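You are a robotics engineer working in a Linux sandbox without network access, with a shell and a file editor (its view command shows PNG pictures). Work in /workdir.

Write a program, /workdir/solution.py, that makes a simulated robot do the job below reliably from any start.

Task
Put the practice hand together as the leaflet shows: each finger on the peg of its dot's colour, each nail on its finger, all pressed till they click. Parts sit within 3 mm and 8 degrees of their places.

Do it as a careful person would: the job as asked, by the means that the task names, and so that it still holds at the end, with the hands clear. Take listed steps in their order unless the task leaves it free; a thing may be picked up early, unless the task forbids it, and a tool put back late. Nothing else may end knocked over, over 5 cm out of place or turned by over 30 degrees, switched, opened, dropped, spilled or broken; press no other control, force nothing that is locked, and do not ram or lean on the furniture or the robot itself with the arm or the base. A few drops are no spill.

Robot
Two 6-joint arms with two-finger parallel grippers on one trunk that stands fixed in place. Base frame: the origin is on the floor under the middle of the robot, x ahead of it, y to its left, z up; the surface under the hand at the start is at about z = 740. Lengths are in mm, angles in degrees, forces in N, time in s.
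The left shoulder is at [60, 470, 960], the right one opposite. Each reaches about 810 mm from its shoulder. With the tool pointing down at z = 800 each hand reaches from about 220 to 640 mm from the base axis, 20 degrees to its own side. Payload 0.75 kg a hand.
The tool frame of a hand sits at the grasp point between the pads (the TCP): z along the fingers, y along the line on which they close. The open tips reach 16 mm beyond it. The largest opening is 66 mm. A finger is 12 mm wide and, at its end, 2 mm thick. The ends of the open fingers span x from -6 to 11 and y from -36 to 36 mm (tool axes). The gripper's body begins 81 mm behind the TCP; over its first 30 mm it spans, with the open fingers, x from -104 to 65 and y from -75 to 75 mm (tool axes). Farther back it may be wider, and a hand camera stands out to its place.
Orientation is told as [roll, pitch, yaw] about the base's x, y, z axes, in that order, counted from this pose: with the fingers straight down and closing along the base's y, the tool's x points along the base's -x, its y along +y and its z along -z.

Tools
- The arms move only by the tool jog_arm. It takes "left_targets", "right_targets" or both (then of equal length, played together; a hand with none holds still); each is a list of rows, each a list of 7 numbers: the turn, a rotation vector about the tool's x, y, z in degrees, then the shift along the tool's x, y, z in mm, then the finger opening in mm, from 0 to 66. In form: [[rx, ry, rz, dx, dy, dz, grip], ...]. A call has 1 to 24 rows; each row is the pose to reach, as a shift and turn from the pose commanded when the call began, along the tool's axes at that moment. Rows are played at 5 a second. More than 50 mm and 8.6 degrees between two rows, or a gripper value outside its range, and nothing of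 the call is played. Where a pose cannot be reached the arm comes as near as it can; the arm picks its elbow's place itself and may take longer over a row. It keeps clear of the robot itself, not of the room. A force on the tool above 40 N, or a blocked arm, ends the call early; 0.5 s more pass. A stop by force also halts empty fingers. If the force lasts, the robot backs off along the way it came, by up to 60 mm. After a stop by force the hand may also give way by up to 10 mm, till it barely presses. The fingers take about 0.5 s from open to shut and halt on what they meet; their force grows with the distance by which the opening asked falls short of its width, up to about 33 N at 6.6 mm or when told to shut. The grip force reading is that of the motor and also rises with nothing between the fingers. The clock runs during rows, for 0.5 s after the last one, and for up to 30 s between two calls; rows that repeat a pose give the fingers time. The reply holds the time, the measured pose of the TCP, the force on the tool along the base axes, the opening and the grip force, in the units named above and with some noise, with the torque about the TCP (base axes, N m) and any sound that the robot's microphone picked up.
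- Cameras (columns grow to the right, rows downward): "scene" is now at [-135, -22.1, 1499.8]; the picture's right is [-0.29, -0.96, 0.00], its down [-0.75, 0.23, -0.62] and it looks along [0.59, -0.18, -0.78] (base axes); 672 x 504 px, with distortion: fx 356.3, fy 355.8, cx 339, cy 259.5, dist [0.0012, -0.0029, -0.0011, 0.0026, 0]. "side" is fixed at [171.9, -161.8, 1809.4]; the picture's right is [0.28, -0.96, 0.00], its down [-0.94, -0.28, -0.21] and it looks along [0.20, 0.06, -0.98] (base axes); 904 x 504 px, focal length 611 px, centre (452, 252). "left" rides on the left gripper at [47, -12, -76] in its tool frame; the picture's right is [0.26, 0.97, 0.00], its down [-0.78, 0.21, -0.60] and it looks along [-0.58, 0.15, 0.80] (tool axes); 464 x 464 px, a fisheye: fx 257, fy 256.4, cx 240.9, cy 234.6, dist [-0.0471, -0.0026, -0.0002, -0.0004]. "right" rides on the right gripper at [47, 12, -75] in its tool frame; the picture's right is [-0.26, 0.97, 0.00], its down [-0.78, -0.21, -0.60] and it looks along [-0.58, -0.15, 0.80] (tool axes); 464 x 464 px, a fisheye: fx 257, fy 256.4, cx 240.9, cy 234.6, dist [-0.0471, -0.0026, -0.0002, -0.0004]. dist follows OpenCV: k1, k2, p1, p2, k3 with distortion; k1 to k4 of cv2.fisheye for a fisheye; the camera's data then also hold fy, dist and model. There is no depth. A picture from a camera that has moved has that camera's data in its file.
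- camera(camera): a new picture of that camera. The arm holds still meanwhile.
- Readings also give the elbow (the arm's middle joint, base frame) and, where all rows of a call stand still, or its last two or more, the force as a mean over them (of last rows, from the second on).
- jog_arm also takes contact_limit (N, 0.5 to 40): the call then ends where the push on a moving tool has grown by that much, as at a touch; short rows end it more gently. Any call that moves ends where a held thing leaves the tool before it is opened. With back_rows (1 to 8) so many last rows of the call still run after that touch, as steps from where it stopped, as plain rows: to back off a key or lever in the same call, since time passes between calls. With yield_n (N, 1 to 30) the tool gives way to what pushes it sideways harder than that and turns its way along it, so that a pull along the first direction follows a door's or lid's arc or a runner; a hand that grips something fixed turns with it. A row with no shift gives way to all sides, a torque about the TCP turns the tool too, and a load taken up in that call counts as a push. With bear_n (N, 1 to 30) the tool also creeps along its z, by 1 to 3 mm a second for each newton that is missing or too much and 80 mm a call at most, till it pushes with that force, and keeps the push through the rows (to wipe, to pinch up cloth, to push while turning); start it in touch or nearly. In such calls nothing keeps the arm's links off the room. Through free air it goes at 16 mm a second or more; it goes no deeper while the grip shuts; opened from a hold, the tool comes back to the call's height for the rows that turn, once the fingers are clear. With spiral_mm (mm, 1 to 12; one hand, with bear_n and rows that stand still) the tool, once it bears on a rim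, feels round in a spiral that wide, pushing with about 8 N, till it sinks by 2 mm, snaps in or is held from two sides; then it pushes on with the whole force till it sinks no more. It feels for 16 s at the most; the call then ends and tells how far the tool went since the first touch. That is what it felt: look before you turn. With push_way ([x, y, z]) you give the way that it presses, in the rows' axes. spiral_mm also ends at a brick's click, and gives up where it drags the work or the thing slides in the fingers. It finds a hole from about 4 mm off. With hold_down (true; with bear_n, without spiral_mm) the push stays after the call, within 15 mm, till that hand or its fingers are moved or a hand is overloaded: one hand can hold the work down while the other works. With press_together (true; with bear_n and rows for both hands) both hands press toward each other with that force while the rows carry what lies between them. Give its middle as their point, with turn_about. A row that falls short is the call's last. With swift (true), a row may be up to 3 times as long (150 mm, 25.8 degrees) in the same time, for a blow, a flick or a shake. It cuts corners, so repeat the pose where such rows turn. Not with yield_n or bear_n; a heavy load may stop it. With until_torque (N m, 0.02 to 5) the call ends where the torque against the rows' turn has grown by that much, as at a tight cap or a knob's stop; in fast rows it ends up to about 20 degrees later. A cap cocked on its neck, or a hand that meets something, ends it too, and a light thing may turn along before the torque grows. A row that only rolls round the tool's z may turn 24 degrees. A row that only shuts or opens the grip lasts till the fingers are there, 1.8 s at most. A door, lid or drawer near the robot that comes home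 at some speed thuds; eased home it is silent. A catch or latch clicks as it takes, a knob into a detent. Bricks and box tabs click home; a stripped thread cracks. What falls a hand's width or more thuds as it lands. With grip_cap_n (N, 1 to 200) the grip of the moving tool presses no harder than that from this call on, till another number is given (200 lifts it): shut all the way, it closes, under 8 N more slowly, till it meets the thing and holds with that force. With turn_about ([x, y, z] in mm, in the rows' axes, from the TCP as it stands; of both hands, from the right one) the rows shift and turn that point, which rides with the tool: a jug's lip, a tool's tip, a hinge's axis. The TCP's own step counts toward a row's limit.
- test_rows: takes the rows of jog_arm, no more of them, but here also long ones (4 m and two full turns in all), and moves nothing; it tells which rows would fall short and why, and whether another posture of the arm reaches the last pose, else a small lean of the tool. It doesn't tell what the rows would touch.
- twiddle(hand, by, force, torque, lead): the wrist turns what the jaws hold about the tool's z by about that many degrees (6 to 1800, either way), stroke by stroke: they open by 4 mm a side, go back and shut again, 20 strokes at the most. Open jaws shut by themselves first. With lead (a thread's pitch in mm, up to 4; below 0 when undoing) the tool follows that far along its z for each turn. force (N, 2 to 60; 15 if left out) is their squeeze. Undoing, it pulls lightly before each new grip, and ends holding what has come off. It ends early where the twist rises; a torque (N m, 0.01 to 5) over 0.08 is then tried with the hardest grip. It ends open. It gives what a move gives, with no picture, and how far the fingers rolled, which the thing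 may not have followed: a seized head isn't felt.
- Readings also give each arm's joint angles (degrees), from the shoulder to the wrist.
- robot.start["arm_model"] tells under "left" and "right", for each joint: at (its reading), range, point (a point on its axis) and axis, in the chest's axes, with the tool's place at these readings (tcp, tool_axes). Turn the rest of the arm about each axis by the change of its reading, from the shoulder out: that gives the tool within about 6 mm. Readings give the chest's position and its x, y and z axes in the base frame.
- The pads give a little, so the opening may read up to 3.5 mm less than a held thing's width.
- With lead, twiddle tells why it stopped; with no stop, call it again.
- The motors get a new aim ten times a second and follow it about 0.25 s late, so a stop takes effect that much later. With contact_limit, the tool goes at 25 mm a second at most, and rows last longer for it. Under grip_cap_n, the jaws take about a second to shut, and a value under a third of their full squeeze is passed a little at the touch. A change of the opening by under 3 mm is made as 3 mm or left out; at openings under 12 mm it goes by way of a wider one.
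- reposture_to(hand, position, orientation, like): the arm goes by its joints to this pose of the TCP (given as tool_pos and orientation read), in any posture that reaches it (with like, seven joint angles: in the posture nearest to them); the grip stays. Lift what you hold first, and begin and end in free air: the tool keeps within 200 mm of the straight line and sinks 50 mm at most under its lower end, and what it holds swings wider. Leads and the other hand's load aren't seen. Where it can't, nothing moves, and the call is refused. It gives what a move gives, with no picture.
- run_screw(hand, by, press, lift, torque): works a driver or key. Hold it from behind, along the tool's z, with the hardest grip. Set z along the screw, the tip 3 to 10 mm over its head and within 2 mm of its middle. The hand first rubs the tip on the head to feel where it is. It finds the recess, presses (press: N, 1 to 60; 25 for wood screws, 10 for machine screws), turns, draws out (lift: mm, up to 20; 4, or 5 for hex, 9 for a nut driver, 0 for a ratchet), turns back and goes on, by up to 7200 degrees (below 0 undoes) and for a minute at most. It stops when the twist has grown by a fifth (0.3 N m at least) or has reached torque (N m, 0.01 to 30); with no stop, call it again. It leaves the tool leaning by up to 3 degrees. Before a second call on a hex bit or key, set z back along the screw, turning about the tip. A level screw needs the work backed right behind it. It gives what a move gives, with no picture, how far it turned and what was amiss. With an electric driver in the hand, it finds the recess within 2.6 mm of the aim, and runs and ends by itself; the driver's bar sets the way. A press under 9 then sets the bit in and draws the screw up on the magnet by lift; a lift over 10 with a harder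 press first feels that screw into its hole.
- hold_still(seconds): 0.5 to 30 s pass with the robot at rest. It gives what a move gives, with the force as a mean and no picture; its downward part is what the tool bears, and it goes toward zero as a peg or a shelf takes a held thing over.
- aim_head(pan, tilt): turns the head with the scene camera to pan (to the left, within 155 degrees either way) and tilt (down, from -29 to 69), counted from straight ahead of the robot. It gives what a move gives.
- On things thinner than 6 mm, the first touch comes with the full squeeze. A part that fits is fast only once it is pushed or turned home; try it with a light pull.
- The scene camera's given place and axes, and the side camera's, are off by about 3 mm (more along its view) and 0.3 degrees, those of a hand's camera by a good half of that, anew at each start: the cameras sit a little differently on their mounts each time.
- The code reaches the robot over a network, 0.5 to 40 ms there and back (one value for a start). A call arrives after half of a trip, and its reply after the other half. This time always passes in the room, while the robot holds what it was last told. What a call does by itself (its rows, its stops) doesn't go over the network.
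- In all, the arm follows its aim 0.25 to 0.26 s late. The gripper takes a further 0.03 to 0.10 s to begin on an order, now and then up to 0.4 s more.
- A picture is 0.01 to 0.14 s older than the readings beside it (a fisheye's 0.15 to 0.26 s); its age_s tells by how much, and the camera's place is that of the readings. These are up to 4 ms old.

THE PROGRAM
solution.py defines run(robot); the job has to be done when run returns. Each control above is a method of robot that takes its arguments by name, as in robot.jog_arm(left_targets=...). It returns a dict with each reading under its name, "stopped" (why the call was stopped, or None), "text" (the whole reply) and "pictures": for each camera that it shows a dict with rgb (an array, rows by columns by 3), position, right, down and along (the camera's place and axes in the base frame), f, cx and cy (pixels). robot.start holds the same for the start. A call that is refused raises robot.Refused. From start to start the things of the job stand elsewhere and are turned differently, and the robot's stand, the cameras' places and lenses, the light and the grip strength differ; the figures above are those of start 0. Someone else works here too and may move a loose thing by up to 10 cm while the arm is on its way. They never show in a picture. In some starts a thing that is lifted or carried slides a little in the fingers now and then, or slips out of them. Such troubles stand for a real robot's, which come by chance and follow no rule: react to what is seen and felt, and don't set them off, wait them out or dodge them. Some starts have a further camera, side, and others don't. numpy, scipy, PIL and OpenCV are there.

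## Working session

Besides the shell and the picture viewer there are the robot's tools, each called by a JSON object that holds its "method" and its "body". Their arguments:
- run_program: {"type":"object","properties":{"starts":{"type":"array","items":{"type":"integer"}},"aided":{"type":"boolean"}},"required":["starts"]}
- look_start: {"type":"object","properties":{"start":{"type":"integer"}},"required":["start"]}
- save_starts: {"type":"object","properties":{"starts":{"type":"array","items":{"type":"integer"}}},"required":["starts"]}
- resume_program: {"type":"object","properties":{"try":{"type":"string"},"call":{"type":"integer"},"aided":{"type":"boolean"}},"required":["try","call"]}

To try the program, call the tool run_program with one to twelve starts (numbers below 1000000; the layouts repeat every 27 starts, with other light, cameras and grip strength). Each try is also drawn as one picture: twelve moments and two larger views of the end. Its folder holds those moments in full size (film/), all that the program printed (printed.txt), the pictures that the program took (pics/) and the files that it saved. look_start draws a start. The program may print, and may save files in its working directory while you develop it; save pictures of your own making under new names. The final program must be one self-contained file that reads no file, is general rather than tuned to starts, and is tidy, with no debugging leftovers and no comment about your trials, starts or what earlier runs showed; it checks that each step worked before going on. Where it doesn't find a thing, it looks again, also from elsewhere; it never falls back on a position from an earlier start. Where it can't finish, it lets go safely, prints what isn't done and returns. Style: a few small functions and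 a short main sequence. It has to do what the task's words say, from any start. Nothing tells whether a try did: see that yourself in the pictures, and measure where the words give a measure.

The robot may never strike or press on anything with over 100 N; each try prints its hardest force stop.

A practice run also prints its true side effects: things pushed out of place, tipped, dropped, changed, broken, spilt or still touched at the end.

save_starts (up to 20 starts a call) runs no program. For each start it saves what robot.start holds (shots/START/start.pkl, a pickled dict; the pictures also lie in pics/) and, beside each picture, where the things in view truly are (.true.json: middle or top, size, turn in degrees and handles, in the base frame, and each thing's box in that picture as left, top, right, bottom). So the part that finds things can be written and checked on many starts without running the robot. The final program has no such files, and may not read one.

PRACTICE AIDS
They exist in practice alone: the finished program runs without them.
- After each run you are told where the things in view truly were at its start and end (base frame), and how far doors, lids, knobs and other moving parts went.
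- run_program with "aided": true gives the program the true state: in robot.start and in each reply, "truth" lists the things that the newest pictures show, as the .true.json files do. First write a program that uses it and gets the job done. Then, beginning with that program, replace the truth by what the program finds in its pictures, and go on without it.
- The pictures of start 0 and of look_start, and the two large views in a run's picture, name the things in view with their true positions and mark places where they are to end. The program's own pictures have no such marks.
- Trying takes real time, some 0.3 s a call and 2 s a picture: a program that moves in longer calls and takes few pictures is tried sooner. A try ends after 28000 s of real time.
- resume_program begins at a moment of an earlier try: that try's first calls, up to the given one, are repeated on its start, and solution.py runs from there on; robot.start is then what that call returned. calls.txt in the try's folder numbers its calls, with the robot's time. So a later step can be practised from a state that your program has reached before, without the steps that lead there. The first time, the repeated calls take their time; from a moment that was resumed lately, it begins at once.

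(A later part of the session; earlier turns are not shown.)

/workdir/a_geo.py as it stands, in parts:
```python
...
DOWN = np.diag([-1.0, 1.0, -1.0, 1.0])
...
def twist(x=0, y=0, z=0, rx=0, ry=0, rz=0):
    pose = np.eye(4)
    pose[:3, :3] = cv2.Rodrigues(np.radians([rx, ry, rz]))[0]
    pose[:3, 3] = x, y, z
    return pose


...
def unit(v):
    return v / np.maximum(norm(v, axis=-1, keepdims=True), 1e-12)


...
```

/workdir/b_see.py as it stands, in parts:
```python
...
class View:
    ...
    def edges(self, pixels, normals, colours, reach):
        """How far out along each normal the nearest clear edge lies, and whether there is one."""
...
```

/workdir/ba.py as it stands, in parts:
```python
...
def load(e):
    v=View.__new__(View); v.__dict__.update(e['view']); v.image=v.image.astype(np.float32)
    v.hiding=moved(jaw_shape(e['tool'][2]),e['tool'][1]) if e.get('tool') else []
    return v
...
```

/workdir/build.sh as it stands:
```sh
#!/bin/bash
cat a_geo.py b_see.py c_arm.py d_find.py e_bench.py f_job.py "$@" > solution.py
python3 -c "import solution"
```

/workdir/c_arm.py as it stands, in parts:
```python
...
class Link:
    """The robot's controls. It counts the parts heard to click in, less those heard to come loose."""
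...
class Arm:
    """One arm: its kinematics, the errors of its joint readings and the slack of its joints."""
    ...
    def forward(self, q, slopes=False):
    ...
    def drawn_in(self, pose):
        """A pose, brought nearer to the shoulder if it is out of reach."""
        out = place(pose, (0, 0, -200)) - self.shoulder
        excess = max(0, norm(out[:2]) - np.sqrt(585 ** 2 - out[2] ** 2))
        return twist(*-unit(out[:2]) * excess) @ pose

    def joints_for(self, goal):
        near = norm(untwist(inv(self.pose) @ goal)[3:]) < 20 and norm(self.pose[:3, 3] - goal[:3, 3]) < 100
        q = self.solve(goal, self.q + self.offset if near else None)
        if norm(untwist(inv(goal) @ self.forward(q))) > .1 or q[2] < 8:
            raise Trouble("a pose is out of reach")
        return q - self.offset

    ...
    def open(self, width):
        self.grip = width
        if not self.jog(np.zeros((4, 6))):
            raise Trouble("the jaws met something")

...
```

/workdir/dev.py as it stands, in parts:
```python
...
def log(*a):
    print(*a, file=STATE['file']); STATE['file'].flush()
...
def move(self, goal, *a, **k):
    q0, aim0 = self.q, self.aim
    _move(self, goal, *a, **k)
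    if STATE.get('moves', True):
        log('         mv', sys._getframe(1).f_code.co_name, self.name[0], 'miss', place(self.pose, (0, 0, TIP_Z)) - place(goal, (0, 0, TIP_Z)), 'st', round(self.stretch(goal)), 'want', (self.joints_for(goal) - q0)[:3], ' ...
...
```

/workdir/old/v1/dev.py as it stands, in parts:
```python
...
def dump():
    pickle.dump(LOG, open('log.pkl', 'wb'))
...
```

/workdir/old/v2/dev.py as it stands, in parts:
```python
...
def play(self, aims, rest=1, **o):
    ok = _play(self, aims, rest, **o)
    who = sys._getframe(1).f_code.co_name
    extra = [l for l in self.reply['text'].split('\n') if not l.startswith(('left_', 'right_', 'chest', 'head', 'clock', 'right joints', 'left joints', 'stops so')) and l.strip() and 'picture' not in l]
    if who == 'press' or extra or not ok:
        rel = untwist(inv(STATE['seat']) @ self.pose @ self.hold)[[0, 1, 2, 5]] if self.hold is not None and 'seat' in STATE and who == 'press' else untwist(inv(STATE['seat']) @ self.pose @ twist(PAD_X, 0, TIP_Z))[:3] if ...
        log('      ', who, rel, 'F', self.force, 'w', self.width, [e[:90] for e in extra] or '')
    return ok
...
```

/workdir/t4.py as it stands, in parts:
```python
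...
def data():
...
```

```bash
cd /workdir && cat > z3.py <<'EOF'
def main(robot):
    STATE['moves'] = False
    link = Link(robot); arm = Arm(link, 'right'); data = []
    for r in (250, 330, 410, 490, 570):
        spot = arm.shoulder[:2] + unit(np.array([1, .55])) * r
        pose = arm.drawn_in(twist(*spot, 900) @ DOWN)
        arm.move(pose)
        q0 = arm.joints_for(pose)
        for k, s in enumerate((1, -1, 1, -1)):
            lead = arm.lead + s * arm.slack
            aims = [arm.aim + (q0 + s * 1.0 + lead - arm.aim) * t for t in np.linspace(0, 1, 14)[1:]]
            arm.play(aims)
            data.append((r, s, arm.q, arm.aim - arm.q, arm.force, arm.forward(arm.q, True)[1]))
            log(r, s, arm.aim - arm.q, arm.force)
    pickle.dump(data, open('edges.pkl', 'wb'))
EOF
./build.sh dev.py z3.py
```

```text
(no output)
```

{"method": "run_program", "body": {"starts": [1000,1001,1002,1003,1004,1005,1006,1007]}}

```text
start 1000: the program ran to its end; ended at 79 s after 25 calls; force stops 0; side effects: none; picture: runs/033_start1000/film.png
truly, at the start (base frame, mm): practice thumb middle [248.0, 152.0, 748.0], turned -140.0 degrees; red false nail middle [415.0, -537.0, 768.0], turned 4.0 degrees; practice index finger middle [509.0, -42.0, 748.0], turned 111.0 degrees; pink false nail middle [346.0, -441.0, 768.0], turned -34.0 degrees; practice middle finger middle [377.0, 195.0, 748.0], turned -28.0 degrees; white false nail middle [392.0, -506.0, 768.0], turned -50.0 degrees; practice ring finger middle [527.0, 46.0, 748.0], turned 56.0 degrees; purple false nail middle [438.0, -570.0, 768.0], turned -66.0 degrees; practice little finger middle [408.0, -17.0, 748.0], turned 29.0 degrees; teal false nail middle [368.0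, -472.0, 768.0], turned -82.0 degrees; practice hand base middle [370.0, -250.0, 766.0], turned -90.0 degrees
truly, at the end (base frame, mm): practice thumb middle [248.0, 152.0, 748.0], turned -140.0 degrees; red false nail middle [415.0, -537.0, 768.0], turned 4.0 degrees; practice index finger middle [509.0, -42.0, 748.0], turned 111.0 degrees; pink false nail middle [346.0, -441.0, 768.0], turned -34.0 degrees; practice middle finger middle [377.0, 195.0, 748.0], turned -28.0 degrees; white false nail middle [392.0, -506.0, 768.0], turned -50.0 degrees; practice ring finger middle [527.0, 46.0, 748.0], turned 56.0 degrees; purple false nail middle [438.0, -570.0, 768.0], turned -66.0 degrees; practice little finger middle [408.0, -17.0, 748.0], turned 29.0 degrees; teal false nail middle [368.0, -472.0, 768.0], turned -82.0 degrees; practice hand leaflet middle [635.0, -373.0, 873.0], turned -97.0 degrees; practice hand base middle [370.0, -250.0, 766.0], turned -90.0 degrees; nail holder middle [396.0, -502.0, 755.0], turned -54.0 degrees

start 1001: the program ran to its end; ended at 80 s after 25 calls; force stops 0; side effects: none; picture: runs/033_start1001/film.png
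truly, at the start (base frame, mm): practice thumb middle [639.0, 135.0, 748.0], turned 174.0 degrees; red false nail middle [336.0, -493.0, 768.0], turned -66.0 degrees; practice index finger middle [320.0, 290.0, 748.0], turned 127.0 degrees; pink false nail middle [401.0, -394.0, 768.0], turned -104.0 degrees; practice middle finger middle [327.0, 123.0, 748.0], turned 9.0 degrees; white false nail middle [356.0, -460.0, 768.0], turned -120.0 degrees; practice ring finger middle [506.0, 89.0, 748.0], turned -137.0 degrees; purple false nail middle [312.0, -526.0, 768.0], turned -136.0 degrees; practice little finger middle [408.0, 95.0, 748.0], turned -68.0 degrees; teal false nail middle [380.0, -426.0, 768.0], turned -152.0 degrees; practice hand base middle [470.0, -150.0, 766.0], turned -90.0 degrees
truly, at the end (base frame, mm): practice thumb middle [639.0, 135.0, 748.0], turned 174.0 degrees; red false nail middle [336.0, -493.0, 768.0], turned -66.0 degrees; practice index finger middle [320.0, 290.0, 748.0], turned 127.0 degrees; pink false nail middle [401.0, -394.0, 768.0], turned -104.0 degrees; practice middle finger middle [327.0, 123.0, 748.0], turned 9.0 degrees; white false nail middle [356.0, -460.0, 768.0], turned -120.0 degrees; practice ring finger middle [506.0, 89.0, 748.0], turned -137.0 degrees; purple false nail middle [312.0, -526.0, 768.0], turned -136.0 degrees; practice little finger middle [408.0, 95.0, 748.0], turned -68.0 degrees; teal false nail middle [380.0, -426.0, 768.0], turned -152.0 degrees; practice hand base middle [470.0, -150.0, 766.0], turned -90.0 degrees; practice hand leaflet middle [750.0, -281.0, 873.0], turned -79.0 degrees; nail holder middle [361.0, -463.0, 755.0], turned -124.0 degrees

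start 1002: the program ran to its end; ended at 79 s after 25 calls; force stops 0; side effects: none; picture: runs/033_start1002/film.png
truly, at the start (base frame, mm): practice thumb middle [520.0, -171.0, 748.0], turned -174.0 degrees; red false nail middle [495.0, -725.0, 768.0], turned -27.0 degrees; practice index finger middle [579.0, 145.0, 748.0], turned 145.0 degrees; pink false nail middle [484.0, -607.0, 768.0], turned -65.0 degrees; practice middle finger middle [356.0, 58.0, 748.0], turned -153.0 degrees; white false nail middle [491.0, -687.0, 768.0], turned -81.0 degrees; practice ring finger middle [403.0, -65.0, 748.0], turned 79.0 degrees; purple false nail middle [498.0, -765.0, 768.0], turned -97.0 degrees; practice little finger middle [559.0, -51.0, 748.0], turned 120.0 degrees; teal false nail middle [488.0, -646.0, 768.0], turned -113.0 degrees; practice hand base middle [470.0, -350.0, 766.0], turned -90.0 degrees
truly, at the end (base frame, mm): practice thumb middle [520.0, -171.0, 748.0], turned -174.0 degrees; red false nail middle [495.0, -725.0, 768.0], turned -27.0 degrees; practice index finger middle [579.0, 145.0, 748.0], turned 145.0 degrees; pink false nail middle [484.0, -607.0, 768.0], turned -65.0 degrees; practice middle finger middle [356.0, 58.0, 748.0], turned -153.0 degrees; white false nail middle [491.0, -687.0, 768.0], turned -81.0 degrees; practice ring finger middle [403.0, -65.0, 748.0], turned 79.0 degrees; purple false nail middle [498.0, -765.0, 768.0], turned -97.0 degrees; practice little finger middle [559.0, -51.0, 748.0], turned 120.0 degrees; teal false nail middle [488.0, -646.0, 768.0], turned -113.0 degrees; practice hand base middle [470.0, -350.0, 766.0], turned -90.0 degrees; practice hand leaflet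 middle [772.0, -462.0, 873.0], turned -101.0 degrees

start 1003: the program ran to its end; ended at 79 s after 25 calls; force stops 0; side effects: none; picture: runs/033_start1003/film.png
truly, at the start (base frame, mm): practice thumb middle [284.0, 144.0, 748.0], turned 180.0 degrees; red false nail middle [282.0, -490.0, 768.0], turned -39.0 degrees; practice index finger middle [477.0, 283.0, 748.0], turned -57.0 degrees; pink false nail middle [295.0, -372.0, 768.0], turned -77.0 degrees; practice middle finger middle [235.0, -100.0, 748.0], turned -153.0 degrees; white false nail middle [285.0, -451.0, 768.0], turned -93.0 degrees; practice ring finger middle [422.0, 98.0, 748.0], turned 115.0 degrees; purple false nail middle [276.0, -530.0, 768.0], turned -109.0 degrees; practice little finger middle [435.0, -21.0, 748.0], turned 99.0 degrees; teal false nail middle [291.0, -410.0, 768.0], turned -125.0 degrees; practice hand base middle [420.0, -200.0, 766.0], turned -90.0 degrees; practice hand leaflet middle [696.0, -95.0, 873.0], turned -100.0 degrees; nail holder middle [291.0, -451.0, 755.0], turned -97.0 degrees
truly, at the end (base frame, mm): practice thumb middle [284.0, 144.0, 748.0], turned 180.0 degrees; red false nail middle [282.0, -490.0, 768.0], turned -39.0 degrees; practice index finger middle [477.0, 283.0, 748.0], turned -57.0 degrees; pink false nail middle [295.0, -372.0, 768.0], turned -77.0 degrees; practice middle finger middle [235.0, -100.0, 748.0], turned -153.0 degrees; white false nail middle [285.0, -451.0, 768.0], turned -93.0 degrees; practice ring finger middle [422.0, 98.0, 748.0], turned 115.0 degrees; purple false nail middle [276.0, -530.0, 768.0], turned -109.0 degrees; practice little finger middle [435.0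, -21.0, 748.0], turned 99.0 degrees; teal false nail middle [291.0, -410.0, 768.0], turned -125.0 degrees; practice hand leaflet middle [696.0, -95.0, 873.0], turned -100.0 degrees; practice hand base middle [420.0, -200.0, 766.0], turned -90.0 degrees; nail holder middle [291.0, -451.0, 755.0], turned -97.0 degrees

start 1004: the program ran to its end; ended at 78 s after 25 calls; force stops 0; side effects: none; picture: runs/033_start1004/film.png
truly, at the start (base frame, mm): practice thumb middle [621.0, -66.0, 748.0], turned -143.0 degrees; red false nail middle [474.0, -668.0, 768.0], turned -23.0 degrees; practice index finger middle [337.0, 158.0, 748.0], turned 89.0 degrees; pink false nail middle [454.0, -551.0, 768.0], turned -61.0 degrees; practice middle finger middle [516.0, -98.0, 748.0], turned 58.0 degrees; white false nail middle [466.0, -630.0, 768.0], turned -77.0 degrees; practice ring finger middle [378.0, 27.0, 748.0], turned -77.0 degrees; purple false nail middle [479.0, -708.0, 768.0], turned -93.0 degrees; practice little finger middle [295.0, -124.0, 748.0], turned 64.0 degrees; teal false nail middle [460.0, -590.0, 768.0], turned -109.0 degrees; practice hand base middle [470.0, -300.0, 766.0], turned -90.0 degrees; practice hand leaflet middle [798.0, -380.0, 873.0], turned -86.0 degrees; nail holder middle [472.0, -629.0, 755.0], turned -81.0 degrees
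truly, at the end (base frame, mm): practice thumb middle [621.0, -66.0, 748.0], turned -143.0 degrees; red false nail middle [474.0, -668.0, 768.0], turned -23.0 degrees; practice index finger middle [337.0, 158.0, 748.0], turned 89.0 degrees; pink false nail middle [454.0, -551.0, 768.0], turned -61.0 degrees; practice middle finger middle [516.0, -98.0, 748.0], turned 58.0 degrees; white false nail middle [466.0, -630.0, 768.0], turned -77.0 degrees; practice ring finger middle [378.0, 27.0, 748.0], turned -77.0 degrees; purple false nail middle [479.0, -708.0, 768.0], turned -93.0 degrees; practice little finger middle [295.0, -124.0, 748.0], turned 64.0 degrees; teal false nail middle [460.0, -590.0, 768.0], turned -109.0 degrees; practice hand base middle [470.0, -300.0, 766.0], turned -90.0 degrees; practice hand leaflet middle [798.0, -380.0, 873.0], turned -86.0 degrees

start 1005: the program ran to its end; ended at 78 s after 25 calls; force stops 0; side effects: none; picture: runs/033_start1005/film.png
truly, at the start (base frame, mm): practice thumb middle [409.0, 86.0, 748.0], turned -116.0 degrees; red false nail middle [316.0, -627.0, 768.0], turned -50.0 degrees; practice index finger middle [415.0, -93.0, 748.0], turned -70.0 degrees; pink false nail middle [352.0, -513.0, 768.0], turned -88.0 degrees; practice middle finger middle [595.0, -110.0, 748.0], turned -53.0 degrees; white false nail middle [327.0, -589.0, 768.0], turned -104.0 degrees; practice ring finger middle [515.0, -54.0, 748.0], turned -4.0 degrees; purple false nail middle [303.0, -664.0, 768.0], turned -120.0 degrees; practice little finger middle [263.0, -106.0, 748.0], turned -22.0 degrees; teal false nail middle [340.0, -550.0, 768.0], turned -136.0 degrees; practice hand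 base middle [470.0, -300.0, 766.0], turned -90.0 degrees; nail holder middle [333.0, -590.0, 755.0], turned -108.0 degrees
truly, at the end (base frame, mm): practice thumb middle [409.0, 86.0, 748.0], turned -116.0 degrees; red false nail middle [316.0, -627.0, 768.0], turned -50.0 degrees; practice index finger middle [415.0, -93.0, 748.0], turned -70.0 degrees; pink false nail middle [352.0, -513.0, 768.0], turned -88.0 degrees; practice middle finger middle [595.0, -110.0, 748.0], turned -53.0 degrees; white false nail middle [327.0, -589.0, 768.0], turned -104.0 degrees; practice ring finger middle [515.0, -54.0, 748.0], turned -4.0 degrees; purple false nail middle [303.0, -664.0, 768.0], turned -120.0 degrees; practice little finger middle [263.0, -106.0, 748.0], turned -22.0 degrees; teal false nail middle [340.0, -550.0, 768.0], turned -136.0 degrees; practice hand base middle [470.0, -300.0, 766.0], turned -90.0 degrees; practice hand leaflet middle [784.0, -293.0, 873.0], turned -96.0 degrees

start 1006: the program ran to its end; ended at 79 s after 25 calls; force stops 0; side effects: none; picture: runs/033_start1006/film.png
truly, at the start (base frame, mm): practice thumb middle [324.0, -13.0, 748.0], turned -26.0 degrees; red false nail middle [521.0, -546.0, 768.0], turned -1.0 degrees; practice index finger middle [300.0, 192.0, 748.0], turned 42.0 degrees; pink false nail middle [460.0, -444.0, 768.0], turned -39.0 degrees; practice middle finger middle [407.0, -12.0, 748.0], turned -7.0 degrees; white false nail middle [500.0, -512.0, 768.0], turned -55.0 degrees; practice ring finger middle [561.0, 158.0, 748.0], turned 49.0 degrees; purple false nail middle [541.0, -580.0, 768.0], turned -71.0 degrees; practice little finger middle [478.0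, 271.0, 748.0], turned 152.0 degrees; teal false nail middle [480.0, -477.0, 768.0], turned -87.0 degrees; practice hand base middle [470.0, -200.0, 766.0], turned -90.0 degrees
truly, at the end (base frame, mm): practice thumb middle [324.0, -13.0, 748.0], turned -26.0 degrees; red false nail middle [521.0, -546.0, 768.0], turned -1.0 degrees; practice index finger middle [300.0, 192.0, 748.0], turned 42.0 degrees; pink false nail middle [460.0, -444.0, 768.0], turned -39.0 degrees; practice middle finger middle [407.0, -12.0, 748.0], turned -7.0 degrees; white false nail middle [500.0, -512.0, 768.0], turned -55.0 degrees; practice ring finger middle [561.0, 158.0, 748.0], turned 49.0 degrees; purple false nail middle [541.0, -580.0, 768.0], turned -71.0 degrees; practice little finger middle [478.0, 271.0, 748.0], turned 152.0 degrees; teal false nail middle [480.0, -477.0, 768.0], turned -87.0 degrees; practice hand base middle [470.0, -200.0, 766.0], turned -90.0 degrees; practice hand leaflet middle [752.0, -314.0, 873.0], turned -83.0 degrees; nail holder middle [505.0, -509.0, 755.0], turned -59.0 degrees

start 1007: the program ran to its end; ended at 80 s after 25 calls; force stops 0; side effects: none; picture: runs/033_start1007/film.png
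truly, at the start (base frame, mm): practice thumb middle [472.0, 9.0, 748.0], turned 18.0 degrees; red false nail middle [332.0, -543.0, 768.0], turned -69.0 degrees; practice index finger middle [350.0, 205.0, 748.0], turned -127.0 degrees; pink false nail middle [403.0, -447.0, 768.0], turned -107.0 degrees; practice middle finger middle [316.0, 6.0, 748.0], turned 106.0 degrees; white false nail middle [355.0, -511.0, 768.0], turned -123.0 degrees; practice ring finger middle [470.0, 158.0, 748.0], turned 132.0 degrees; purple false nail middle [308.0, -575.0, 768.0], turned -139.0 degrees; practice little finger middle [319.0, 80.0, 748.0], turned 115.0 degrees; teal false nail middle [380.0, -479.0, 768.0], turned -155.0 degrees; practice hand base middle [420.0, -200.0, 766.0], turned -90.0 degrees
truly, at the end (base frame, mm): practice thumb middle [472.0, 9.0, 748.0], turned 18.0 degrees; red false nail middle [332.0, -543.0, 768.0], turned -69.0 degrees; practice index finger middle [350.0, 205.0, 748.0], turned -127.0 degrees; pink false nail middle [403.0, -447.0, 768.0], turned -107.0 degrees; practice middle finger middle [316.0, 6.0, 748.0], turned 106.0 degrees; white false nail middle [355.0, -511.0, 768.0], turned -123.0 degrees; practice ring finger middle [470.0, 158.0, 748.0], turned 132.0 degrees; purple false nail middle [308.0, -575.0, 768.0], turned -139.0 degrees; practice little finger middle [319.0, 80.0, 748.0], turned 115.0 degrees; teal false nail middle [380.0, -479.0, 768.0], turned -155.0 degrees; practice hand leaflet middle [726.0, -163.0, 873.0], turned -92.0 degrees; practice hand base middle [420.0, -200.0, 766.0], turned -90.0 degrees; nail holder middle [359.0, -514.0, 755.0], turned -127.0 degrees
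```

```bash
cd /workdir && cat runs/033_start1000/log.txt; python3 - <<'EOF'
import pickle, numpy as np, glob
np.set_printoptions(precision=2, suppress=True, linewidth=200)
for j in range(6):
    print('joint', j)
    for f in sorted(glob.glob('runs/033_*/edges.pkl')):
        d = pickle.load(open(f,'rb'))
        out=[]
        for r in (250,330,410,490,570):
            up = np.mean([e[3][j] for e in d if e[0]==r and e[1]>0]); dn = np.mean([e[3][j] for e in d if e[0]==r and e[1]<0])
            out.append(((up+dn)/2,(up-dn)/2))
        out=np.array(out); print('  lead', out[:,0], 'slack', out[:,1])
print([ (e[0], e[5][2,1:3].round(2), e[5][2,3:].round(2)) for e in d[::4]])
EOF
```

```text
250 1 [-0.01  0.57  0.2  -0.3   0.33  0.37] [ 0.  -0.3  0.8]
250 -1 [ 0.03 -0.16 -0.8  -0.82  0.09  0.38] [-0.3  0.  -1.8]
250 1 [ 0.02  0.44  0.12 -0.4   0.58  0.57] [0.6 0.  1.1]
250 -1 [-0.23  0.01 -0.74 -0.63 -0.1  -0.08] [-0.4  0.6 -1.7]
330 1 [ 0.13  0.63  0.2  -0.68  0.45  0.62] [0.8 0.1 1.3]
330 -1 [ 0.12 -0.69 -0.55 -0.72  0.2   0.52] [ 1.3 -0.6 -1.8]
330 1 [ 0.19  0.59  0.31 -0.33  0.09  0.51] [-0.3 -0.6  0.9]
330 -1 [-0.15 -0.58 -0.74 -0.81  0.1   0.3 ] [ 0.5  0.3 -2.5]
410 1 [ 0.14  0.6   0.14 -0.61  0.47  0.49] [0.9 0.2 0.5]
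410 -1 [-0.21 -0.84 -0.42 -0.65 -0.37 -0.11] [ 0.6  0.4 -2.1]
410 1 [ 0.17  0.5   0.15 -0.66  0.48  0.55] [0.5 0.7 1.4]
410 -1 [-0.06 -1.03 -0.25 -0.63 -0.03  0.43] [ 0.6  0.3 -1.7]
490 1 [ 0.07  0.13  0.5  -0.37 -0.09  0.08] [-1.4 -1.   0.8]
490 -1 [-0.05 -1.24 -0.35 -0.58 -0.13  0.1 ] [ 1.4  2.7 -1.1]
490 1 [ 0.1   0.41  0.2  -0.48  0.33  0.23] [-1.7 -0.4  0.7]
490 -1 [-0.07 -1.29 -0.3  -0.63 -0.22  0.21] [ 0.6  0.8 -2.1]
570 1 [ 0.14  0.09  0.52 -0.35  0.11  0.09] [0.6 0.9 2.1]
570 -1 [-0.06 -1.84  0.74 -0.7  -0.46 -0.01] [ 4.8  2.4 -0.8]
570 1 [ 0.06 -0.31  1.08 -0.28 -0.32  0.01] [-1.9 -0.8 -0.1]
570 -1 [-0.11 -1.57  0.35 -0.56 -0.07  0.04] [9.5 4.4 0.1]
joint 0
  lead [-0.05  0.08  0.01  0.01  0.01] slack [0.05 0.09 0.14 0.07 0.09]
  lead [0.09 0.11 0.09 0.1  0.12] slack [0.06 0.14 0.07 0.03 0.13]
  lead [ 0.01 -0.07 -0.04 -0.03  0.02] slack [0.11 0.1  0.24 0.18 0.22]
  lead [0.04 0.03 0.06 0.02 0.11] slack [0.19 0.16 0.11 0.07 0.06]
  lead [ 0.01 -0.06  0.04  0.06  0.01] slack [0.01 0.12 0.13 0.15 0.1 ]
  lead [ 0.02 -0.02  0.   -0.02 -0.05] slack [0.1  0.13 0.06 0.12 0.1 ]
  lead [ 0.05  0.04 -0.01  0.06  0.04] slack [-0.01  0.11  0.15  0.12  0.16]
  lead [0.01 0.07 0.   0.04 0.02] slack [0.14 0.16 0.09 0.17 0.14]
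joint 1
  lead [ 0.22 -0.01 -0.19 -0.5  -0.91] slack [0.29 0.62 0.74 0.77 0.8 ]
  lead [ 0.18 -0.09 -0.3  -0.52 -0.92] slack [0.48 0.62 0.71 0.88 1.18]
  lead [ 0.27  0.05 -0.05 -0.43 -0.76] slack [0.32 0.52 0.72 0.91 0.67]
  lead [ 0.13 -0.06 -0.26 -0.64 -1.02] slack [0.47 0.49 0.77 0.81 0.93]
  lead [ 0.18  0.06 -0.24 -0.38 -0.89] slack [0.39 0.58 0.67 0.82 0.82]
  lead [-0.08 -0.14 -0.33 -0.73 -1.22] slack [0.52 0.63 0.59 0.82 0.85]
  lead [ 0.19  0.03 -0.33 -0.46 -0.89] slack [0.52 0.58 0.67 0.81 0.91]
  lead [ 0.06 -0.02 -0.34 -0.52 -0.78] slack [0.46 0.54 0.62 0.78 0.99]
joint 2
  lead [-0.3  -0.19 -0.1   0.01  0.67] slack [0.46 0.45 0.24 0.34 0.13]
  lead [-0.29 -0.22 -0.    0.06  0.54] slack [ 0.41  0.26  0.24  0.29 -0.39]
  lead [-0.09 -0.24 -0.2   0.1   0.32] slack [0.29 0.33 0.29 0.14 0.2 ]
  lead [-0.21 -0.01  0.01  0.12  0.83] slack [0.26 0.4  0.23 0.31 0.21]
  lead [-0.16 -0.13 -0.03  0.01  0.81] slack [0.34 0.38 0.4  0.29 0.14]
  lead [-0.06 -0.04  0.02  0.28  0.9 ] slack [ 0.38  0.32  0.4   0.29 -0.  ]
  lead [-0.14 -0.13  0.01 -0.07  0.56] slack [ 0.28  0.41  0.25  0.32 -0.03]
  lead [-0.2  -0.17 -0.    0.09  0.32] slack [0.31 0.3  0.25 0.31 0.05]
joint 3
  lead [-0.54 -0.64 -0.64 -0.51 -0.47] slack [0.19 0.13 0.   0.09 0.16]
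  lead [-0.61 -0.59 -0.67 -0.67 -0.62] slack [0.21 0.12 0.17 0.3  0.24]
  lead [-0.26 -0.29 -0.16 -0.21 -0.25] slack [0.14 0.12 0.07 0.11 0.14]
  lead [-0.51 -0.56 -0.56 -0.52 -0.46] slack [0.17 0.11 0.02 0.15 0.16]
  lead [0.08 0.21 0.15 0.08 0.13] slack [0.18 0.07 0.15 0.13 0.17]
  lead [-0.03 -0.07 -0.07 -0.11 -0.08] slack [0.08 0.09 0.2  0.14 0.22]
  lead [-0.48 -0.46 -0.4  -0.47 -0.45] slack [0.22 0.15 0.12 0.15 0.15]
  lead [-0.68 -0.79 -0.76 -0.65 -0.76] slack [0.13 0.12 0.24 0.09 0.16]
joint 4
  lead [ 0.23  0.21  0.14 -0.03 -0.18] slack [0.23 0.06 0.33 0.15 0.08]
  lead [ 0.4   0.07 -0.03 -0.13 -0.33] slack [0.05 0.14 0.15 0.23 0.4 ]
  lead [ 0.02 -0.07  0.03 -0.17 -0.25] slack [ 0.43  0.26  0.31  0.3  -0.12]
  lead [ 0.16 -0.01 -0.01 -0.19 -0.56] slack [0.22 0.29 0.22 0.21 0.2 ]
  lead [ 0.24  0.2  -0.02 -0.04 -0.29] slack [0.2  0.14 0.2  0.26 0.09]
  lead [ 0.05 -0.01 -0.14 -0.25 -0.63] slack [0.16 0.21 0.06 0.18 0.12]
  lead [ 0.17  0.17 -0.11 -0.03 -0.48] slack [0.22 0.18 0.24 0.13 0.14]
  lead [ 0.18  0.07 -0.01 -0.19 -0.16] slack [0.26 0.2  0.14 0.12 0.19]
joint 5
  lead [0.31 0.49 0.34 0.16 0.03] slack [0.16 0.08 0.18 0.   0.02]
  lead [0.52 0.36 0.38 0.2  0.04] slack [-0.02  0.08 -0.03  0.03  0.14]
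  lead [ 0.07  0.04 -0.02  0.02 -0.09] slack [0.04 0.11 0.32 0.15 0.1 ]
  lead [ 0.23  0.41  0.23 -0.    0.07] slack [ 0.14  0.06  0.05  0.11 -0.09]
  lead [-0.02 -0.22 -0.11  0.03 -0.1 ] slack [-0.05  0.11  0.02  0.25  0.02]
  lead [ 0.27 -0.02  0.01  0.    0.05] slack [0.22 0.18 0.08 0.11 0.07]
  lead [0.36 0.41 0.16 0.31 0.04] slack [0.05 0.07 0.11 0.1  0.05]
  lead [ 0.4   0.53  0.32  0.24 -0.04] slack [0.11 0.11 0.02 0.06 0.08]
[(250, array([-4.19, -4.1 ]), array([ 0.07,  0.16, -0.  ])), (330, array([-5.57, -4.18]), array([ 0.07,  0.18, -0.  ])), (410, array([-6.94, -4.38]), array([ 0.06,  0.22, -0.  ])), (490, array([-8.39, -4.75]), array([ 0.06,  0.19, -0.  ])), (570, array([-9.77, -5.04]), array([ 0.08,  0.19, -0.  ]))]
```

```bash
cd /workdir && sed -i "s/data = \[\]$/data = []; arm.lead = np.zeros(6); arm.relax()/" z3.py && sed -i "s/(250, 330, 410, 490, 570)/(250, 330, 410, 490, 540, 570)/" z3.py && ./build.sh dev.py z3.py && cat > ed.py <<'EOF'
import pickle, numpy as np, glob, sys
np.set_printoptions(precision=2, suppress=True, linewidth=200)
for j in range(6):
    print('joint', j)
    for f in sorted(glob.glob('runs/%s_*/edges.pkl'%sys.argv[1])):
        d = pickle.load(open(f,'rb'))
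        out=[]
        for r in sorted(set(e[0] for e in d)):
            up = np.mean([e[3][j] for e in d if e[0]==r and e[1]>0]); dn = np.mean([e[3][j] for e in d if e[0]==r and e[1]<0])
            out.append(((up+dn)/2,(up-dn)/2))
        out=np.array(out); print('  lead', out[:,0], 'slack', out[:,1])
print([ (e[0], e[5][2,1:3].round(2), e[2].round(0)) for e in d[::4]])
EOF
```

```text
(no output)
```

{"method": "run_program", "body": {"starts": [1000,1001,1004,1007]}}

```text
start 1000: the program ran to its end; ended at 95 s after 31 calls; force stops 0; side effects: none; picture: runs/034_start1000/film.png
truly, at the start (base frame, mm): practice thumb middle [248.0, 152.0, 748.0], turned -140.0 degrees; red false nail middle [415.0, -537.0, 768.0], turned 4.0 degrees; practice index finger middle [509.0, -42.0, 748.0], turned 111.0 degrees; pink false nail middle [346.0, -441.0, 768.0], turned -34.0 degrees; practice middle finger middle [377.0, 195.0, 748.0], turned -28.0 degrees; white false nail middle [392.0, -506.0, 768.0], turned -50.0 degrees; practice ring finger middle [527.0, 46.0, 748.0], turned 56.0 degrees; purple false nail middle [438.0, -570.0, 768.0], turned -66.0 degrees; practice little finger middle [408.0, -17.0, 748.0], turned 29.0 degrees; teal false nail middle [368.0, -472.0, 768.0], turned -82.0 degrees; practice hand base middle [370.0, -250.0, 766.0], turned -90.0 degrees
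truly, at the end (base frame, mm): practice thumb middle [248.0, 152.0, 748.0], turned -140.0 degrees; red false nail middle [415.0, -537.0, 768.0], turned 4.0 degrees; practice index finger middle [509.0, -42.0, 748.0], turned 111.0 degrees; pink false nail middle [346.0, -441.0, 768.0], turned -34.0 degrees; practice middle finger middle [377.0, 195.0, 748.0], turned -28.0 degrees; white false nail middle [392.0, -506.0, 768.0], turned -50.0 degrees; practice ring finger middle [527.0, 46.0, 748.0], turned 56.0 degrees; purple false nail middle [438.0, -570.0, 768.0], turned -66.0 degrees; practice little finger middle [408.0, -17.0, 748.0], turned 29.0 degrees; teal false nail middle [368.0, -472.0, 768.0], turned -82.0 degrees; practice hand leaflet middle [635.0, -373.0, 873.0], turned -97.0 degrees; practice hand base middle [370.0, -250.0, 766.0], turned -90.0 degrees; nail holder middle [396.0, -502.0, 755.0], turned -54.0 degrees

start 1001: the program ran to its end; ended at 96 s after 31 calls; force stops 0; side effects: none; picture: runs/034_start1001/film.png
truly, at the start (base frame, mm): practice thumb middle [639.0, 135.0, 748.0], turned 174.0 degrees; red false nail middle [336.0, -493.0, 768.0], turned -66.0 degrees; practice index finger middle [320.0, 290.0, 748.0], turned 127.0 degrees; pink false nail middle [401.0, -394.0, 768.0], turned -104.0 degrees; practice middle finger middle [327.0, 123.0, 748.0], turned 9.0 degrees; white false nail middle [356.0, -460.0, 768.0], turned -120.0 degrees; practice ring finger middle [506.0, 89.0, 748.0], turned -137.0 degrees; purple false nail middle [312.0, -526.0, 768.0], turned -136.0 degrees; practice little finger middle [408.0, 95.0, 748.0], turned -68.0 degrees; teal false nail middle [380.0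, -426.0, 768.0], turned -152.0 degrees; practice hand base middle [470.0, -150.0, 766.0], turned -90.0 degrees
truly, at the end (base frame, mm): practice thumb middle [639.0, 135.0, 748.0], turned 174.0 degrees; red false nail middle [336.0, -493.0, 768.0], turned -66.0 degrees; practice index finger middle [320.0, 290.0, 748.0], turned 127.0 degrees; pink false nail middle [401.0, -394.0, 768.0], turned -104.0 degrees; practice middle finger middle [327.0, 123.0, 748.0], turned 9.0 degrees; white false nail middle [356.0, -460.0, 768.0], turned -120.0 degrees; practice ring finger middle [506.0, 89.0, 748.0], turned -137.0 degrees; purple false nail middle [312.0, -526.0, 768.0], turned -136.0 degrees; practice little finger middle [408.0, 95.0, 748.0], turned -68.0 degrees; teal false nail middle [380.0, -426.0, 768.0], turned -152.0 degrees; practice hand base middle [470.0, -150.0, 766.0], turned -90.0 degrees; practice hand leaflet middle [750.0, -281.0, 873.0], turned -79.0 degrees; nail holder middle [361.0, -463.0, 755.0], turned -124.0 degrees

start 1004: the program ran to its end; ended at 94 s after 31 calls; force stops 0; side effects: none; picture: runs/034_start1004/film.png
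truly, at the start (base frame, mm): practice thumb middle [621.0, -66.0, 748.0], turned -143.0 degrees; red false nail middle [474.0, -668.0, 768.0], turned -23.0 degrees; practice index finger middle [337.0, 158.0, 748.0], turned 89.0 degrees; pink false nail middle [454.0, -551.0, 768.0], turned -61.0 degrees; practice middle finger middle [516.0, -98.0, 748.0], turned 58.0 degrees; white false nail middle [466.0, -630.0, 768.0], turned -77.0 degrees; practice ring finger middle [378.0, 27.0, 748.0], turned -77.0 degrees; purple false nail middle [479.0, -708.0, 768.0], turned -93.0 degrees; practice little finger middle [295.0, -124.0, 748.0], turned 64.0 degrees; teal false nail middle [460.0, -590.0, 768.0], turned -109.0 degrees; practice hand base middle [470.0, -300.0, 766.0], turned -90.0 degrees; practice hand leaflet middle [798.0, -380.0, 873.0], turned -86.0 degrees; nail holder middle [472.0, -629.0, 755.0], turned -81.0 degrees
truly, at the end (base frame, mm): practice thumb middle [621.0, -66.0, 748.0], turned -143.0 degrees; red false nail middle [474.0, -668.0, 768.0], turned -23.0 degrees; practice index finger middle [337.0, 158.0, 748.0], turned 89.0 degrees; pink false nail middle [454.0, -551.0, 768.0], turned -61.0 degrees; practice middle finger middle [516.0, -98.0, 748.0], turned 58.0 degrees; white false nail middle [466.0, -630.0, 768.0], turned -77.0 degrees; practice ring finger middle [378.0, 27.0, 748.0], turned -77.0 degrees; purple false nail middle [479.0, -708.0, 768.0], turned -93.0 degrees; practice little finger middle [295.0, -124.0, 748.0], turned 64.0 degrees; teal false nail middle [460.0, -590.0, 768.0], turned -109.0 degrees; practice hand base middle [470.0, -300.0, 766.0], turned -90.0 degrees; practice hand leaflet middle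 [798.0, -380.0, 873.0], turned -86.0 degrees

start 1007: the program ran to its end; ended at 96 s after 31 calls; force stops 0; side effects: none; picture: runs/034_start1007/film.png
truly, at the start (base frame, mm): practice thumb middle [472.0, 9.0, 748.0], turned 18.0 degrees; red false nail middle [332.0, -543.0, 768.0], turned -69.0 degrees; practice index finger middle [350.0, 205.0, 748.0], turned -127.0 degrees; pink false nail middle [403.0, -447.0, 768.0], turned -107.0 degrees; practice middle finger middle [316.0, 6.0, 748.0], turned 106.0 degrees; white false nail middle [355.0, -511.0, 768.0], turned -123.0 degrees; practice ring finger middle [470.0, 158.0, 748.0], turned 132.0 degrees; purple false nail middle [308.0, -575.0, 768.0], turned -139.0 degrees; practice little finger middle [319.0, 80.0, 748.0], turned 115.0 degrees; teal false nail middle [380.0, -479.0, 768.0], turned -155.0 degrees; practice hand base middle [420.0, -200.0, 766.0], turned -90.0 degrees
truly, at the end (base frame, mm): practice thumb middle [472.0, 9.0, 748.0], turned 18.0 degrees; red false nail middle [332.0, -543.0, 768.0], turned -69.0 degrees; practice index finger middle [350.0, 205.0, 748.0], turned -127.0 degrees; pink false nail middle [403.0, -447.0, 768.0], turned -107.0 degrees; practice middle finger middle [316.0, 6.0, 748.0], turned 106.0 degrees; white false nail middle [355.0, -511.0, 768.0], turned -123.0 degrees; practice ring finger middle [470.0, 158.0, 748.0], turned 132.0 degrees; purple false nail middle [308.0, -575.0, 768.0], turned -139.0 degrees; practice little finger middle [319.0, 80.0, 748.0], turned 115.0 degrees; teal false nail middle [380.0, -479.0, 768.0], turned -155.0 degrees; practice hand leaflet middle [726.0, -163.0, 873.0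], turned -92.0 degrees; practice hand base middle [420.0, -200.0, 766.0], turned -90.0 degrees; nail holder middle [359.0, -514.0, 755.0], turned -127.0 degrees
```

```bash
cd /workdir && python3 ed.py 034
```

```text
joint 0
  lead [-0.09  0.01  0.01  0.04 -0.02  0.02] slack [0.13 0.06 0.07 0.12 0.14 0.06]
  lead [ 0.02 -0.03 -0.08 -0.08 -0.01 -0.03] slack [0.21 0.17 0.17 0.12 0.21 0.08]
  lead [-0.02 -0.01  0.07 -0.    0.05  0.03] slack [0.14 0.14 0.09 0.09 0.13 0.12]
  lead [-0.1  -0.04 -0.1  -0.03 -0.08 -0.04] slack [0.17 0.25 0.19 0.15 0.14 0.12]
joint 1
  lead [-0.37 -0.72 -0.98 -1.17 -1.27 -1.51] slack [0.4  0.63 0.7  0.71 0.96 0.96]
  lead [-0.39 -0.76 -0.98 -1.15 -1.27 -1.29] slack [0.56 0.67 0.79 0.89 1.06 1.11]
  lead [-0.6  -0.78 -0.9  -1.18 -1.34 -1.34] slack [0.54 0.56 0.74 0.8  0.94 1.  ]
  lead [-0.47 -0.67 -0.87 -1.01 -1.09 -1.03] slack [0.43 0.59 0.65 0.68 0.88 0.91]
joint 2
  lead [-0.47 -0.49 -0.5  -0.48 -0.64 -0.31] slack [ 0.33  0.44  0.21  0.5   0.2  -0.02]
  lead [-0.51 -0.5  -0.36 -0.44 -0.74 -0.69] slack [ 0.33  0.22  0.18  0.27 -0.1  -0.35]
  lead [-0.28 -0.42 -0.51 -0.45 -0.3  -0.59] slack [0.31 0.36 0.23 0.37 0.18 0.06]
  lead [-0.42 -0.39 -0.54 -0.52 -0.76 -0.88] slack [ 0.29  0.32  0.32  0.23  0.14 -0.06]
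joint 3
  lead [ 0.04 -0.01 -0.12 -0.    0.13  0.04] slack [0.03 0.24 0.15 0.09 0.07 0.2 ]
  lead [ 0.02  0.06  0.06 -0.    0.02 -0.01] slack [0.06 0.14 0.04 0.17 0.04 0.14]
  lead [0.12 0.05 0.   0.   0.05 0.02] slack [0.13 0.05 0.13 0.13 0.06 0.13]
  lead [-0.1   0.07 -0.01 -0.   -0.04  0.02] slack [0.12 0.01 0.17 0.1  0.18 0.09]
joint 4
  lead [-0.05 -0.04  0.01 -0.03  0.07 -0.08] slack [0.32 0.1  0.27 0.05 0.38 0.28]
  lead [ 0.09  0.01 -0.08  0.07  0.09  0.05] slack [0.16 0.24 0.27 0.23 0.38 0.26]
  lead [-0.13 -0.02 -0.04 -0.05 -0.04  0.07] slack [0.32 0.19 0.26 0.15 0.15 0.27]
  lead [ 0.01 -0.16  0.13  0.1   0.2   0.25] slack [0.27 0.21 0.09 0.13 0.12 0.17]
joint 5
  lead [-0.04  0.02  0.03  0.01 -0.03  0.04] slack [ 0.26 -0.    0.06  0.18  0.31 -0.02]
  lead [-0.11 -0.2  -0.19 -0.04  0.04  0.02] slack [ 0.21  0.12  0.22 -0.02  0.28  0.11]
  lead [-0.13  0.15  0.1  -0.14  0.07  0.02] slack [0.02 0.14 0.06 0.2  0.25 0.07]
  lead [-0.2   0.03 -0.05  0.11 -0.07 -0.01] slack [ 0.19  0.18  0.3   0.17  0.09 -0.02]
[(250, array([-4.12, -3.95]), array([ 30.,  -9., 136.,   1.,  57.,  30.])), (330, array([-5.53, -4.08]), array([ 30.,   5., 120.,   1.,  60.,  30.])), (410, array([-6.92, -4.36]), array([ 30.,  17., 101.,   1.,  65.,  30.])), (490, array([-8.35, -4.72]), array([30., 32., 78.,  1., 74., 30.])), (540, array([-9.22, -4.92]), array([30., 42., 59.,  1., 82., 30.])), (570, array([-9.73, -5.01]), array([30., 51., 44.,  1., 89., 30.]))]
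```

```bash
cd /workdir && grep -H -B4 "slipped out" runs/*/log.txt | grep -v "^--" | cut -c1-230 | tail -50; ls runs | tr '\n' ' ' | cut -c1-3000
```

```text
runs/031_start1003/log.txt-take_hold right call 232 clock 416.6 real 331
runs/031_start1003/log.txt-   width 17.2 off [ 0.28  0.12  0.57 -0.11  0.02  0.09]
runs/031_start1003/log.txt-lower_into_place middle call 237 clock 426.5 real 338
runs/031_start1003/log.txt-       238 ['move', 'travel'] [306.2, -73.4, 822.7] F [0.1, -0.6, -0.6] w 0.0 ['stopped in row 5 (right hand): the held thing left the tool; the commanded pose is now the measured ']
runs/031_start1003/log.txt:TROUBLE the part slipped out of the jaws call 238
runs/031_start1005/log.txt-take_hold right call 180 clock 319.0 real 246
runs/031_start1005/log.txt-   width 17.3 off [-0.27 -0.31 -0.4  -0.14  0.13  0.04]
runs/031_start1005/log.txt-lower_into_place middle call 185 clock 329.3 real 253
runs/031_start1005/log.txt-       186 ['move', 'travel'] [440.6, -152.5, 820.2] F [0.3, 0.8, -0.2] w 0.0 ['stopped in row 5 (right hand): the held thing left the tool; the commanded pose is now the measured ']
runs/031_start1005/log.txt:TROUBLE the part slipped out of the jaws call 186
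runs/031_start1010/log.txt-   [113] find_hand base 0.96 n435 [ 0.36  0.35  0.09  0.05  0.03 -0.05]
runs/031_start1010/log.txt-   [113] find_play other 0.83 n52 [-0.03 -0.08  0.01  0.   -0.   -0.01]
runs/031_start1010/log.txt-      miss [ 0.29  0.63 24.91 -0.08 -0.17  0.02] hold [-0.17 -0.14 -1.41  0.11  0.84 -0.43]
runs/031_start1010/log.txt-       538 ['move', 'creep'] [362.6, -318.6, 796.0] F [0.2, 0.3, 2.2] w 0.0 ['stopped in row 8 (right hand): the held thing left the tool; the commanded pose is now the measured ']
runs/031_start1010/log.txt:TROUBLE the part slipped out of the jaws call 538
003_start0 004_start0 005_start0 006_start0 006_start10 006_start4 007_start0 008_start0 009_start12 009_start20 010_start0 011_start0 012_start0 013_start0 014_start0 015_start0 015_start5 016_start0 016_start5 017_start0 018_start0 019_start0 020_start0 021_start30 021_start31 021_start32 021_start33 021_start34 021_start35 022_start0 023_start38 023_start40 023_start42 023_start43 023_start47 023_start50 024_start0 024_start47 025_start0 025_start43 025_start47 025_start5 026_start0 027_start0 028_start0 029_start100 029_start101 029_start102 029_start103 029_start104 029_start105 029_start106 029_start107 030_start104 031_start1000 031_start1001 031_start1002 031_start1003 031_start1004 031_start1005 031_start1006 031_start1007 031_start1008 031_start1009 031_start1010 031_start1011 032_start1002 033_start1000 033_start1001 033_start1002 033_start1003 033_start1004 033_start1005 033_start1006 033_start1007 034_start1000 034_start1001 034_start1004 034_start1007 
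```

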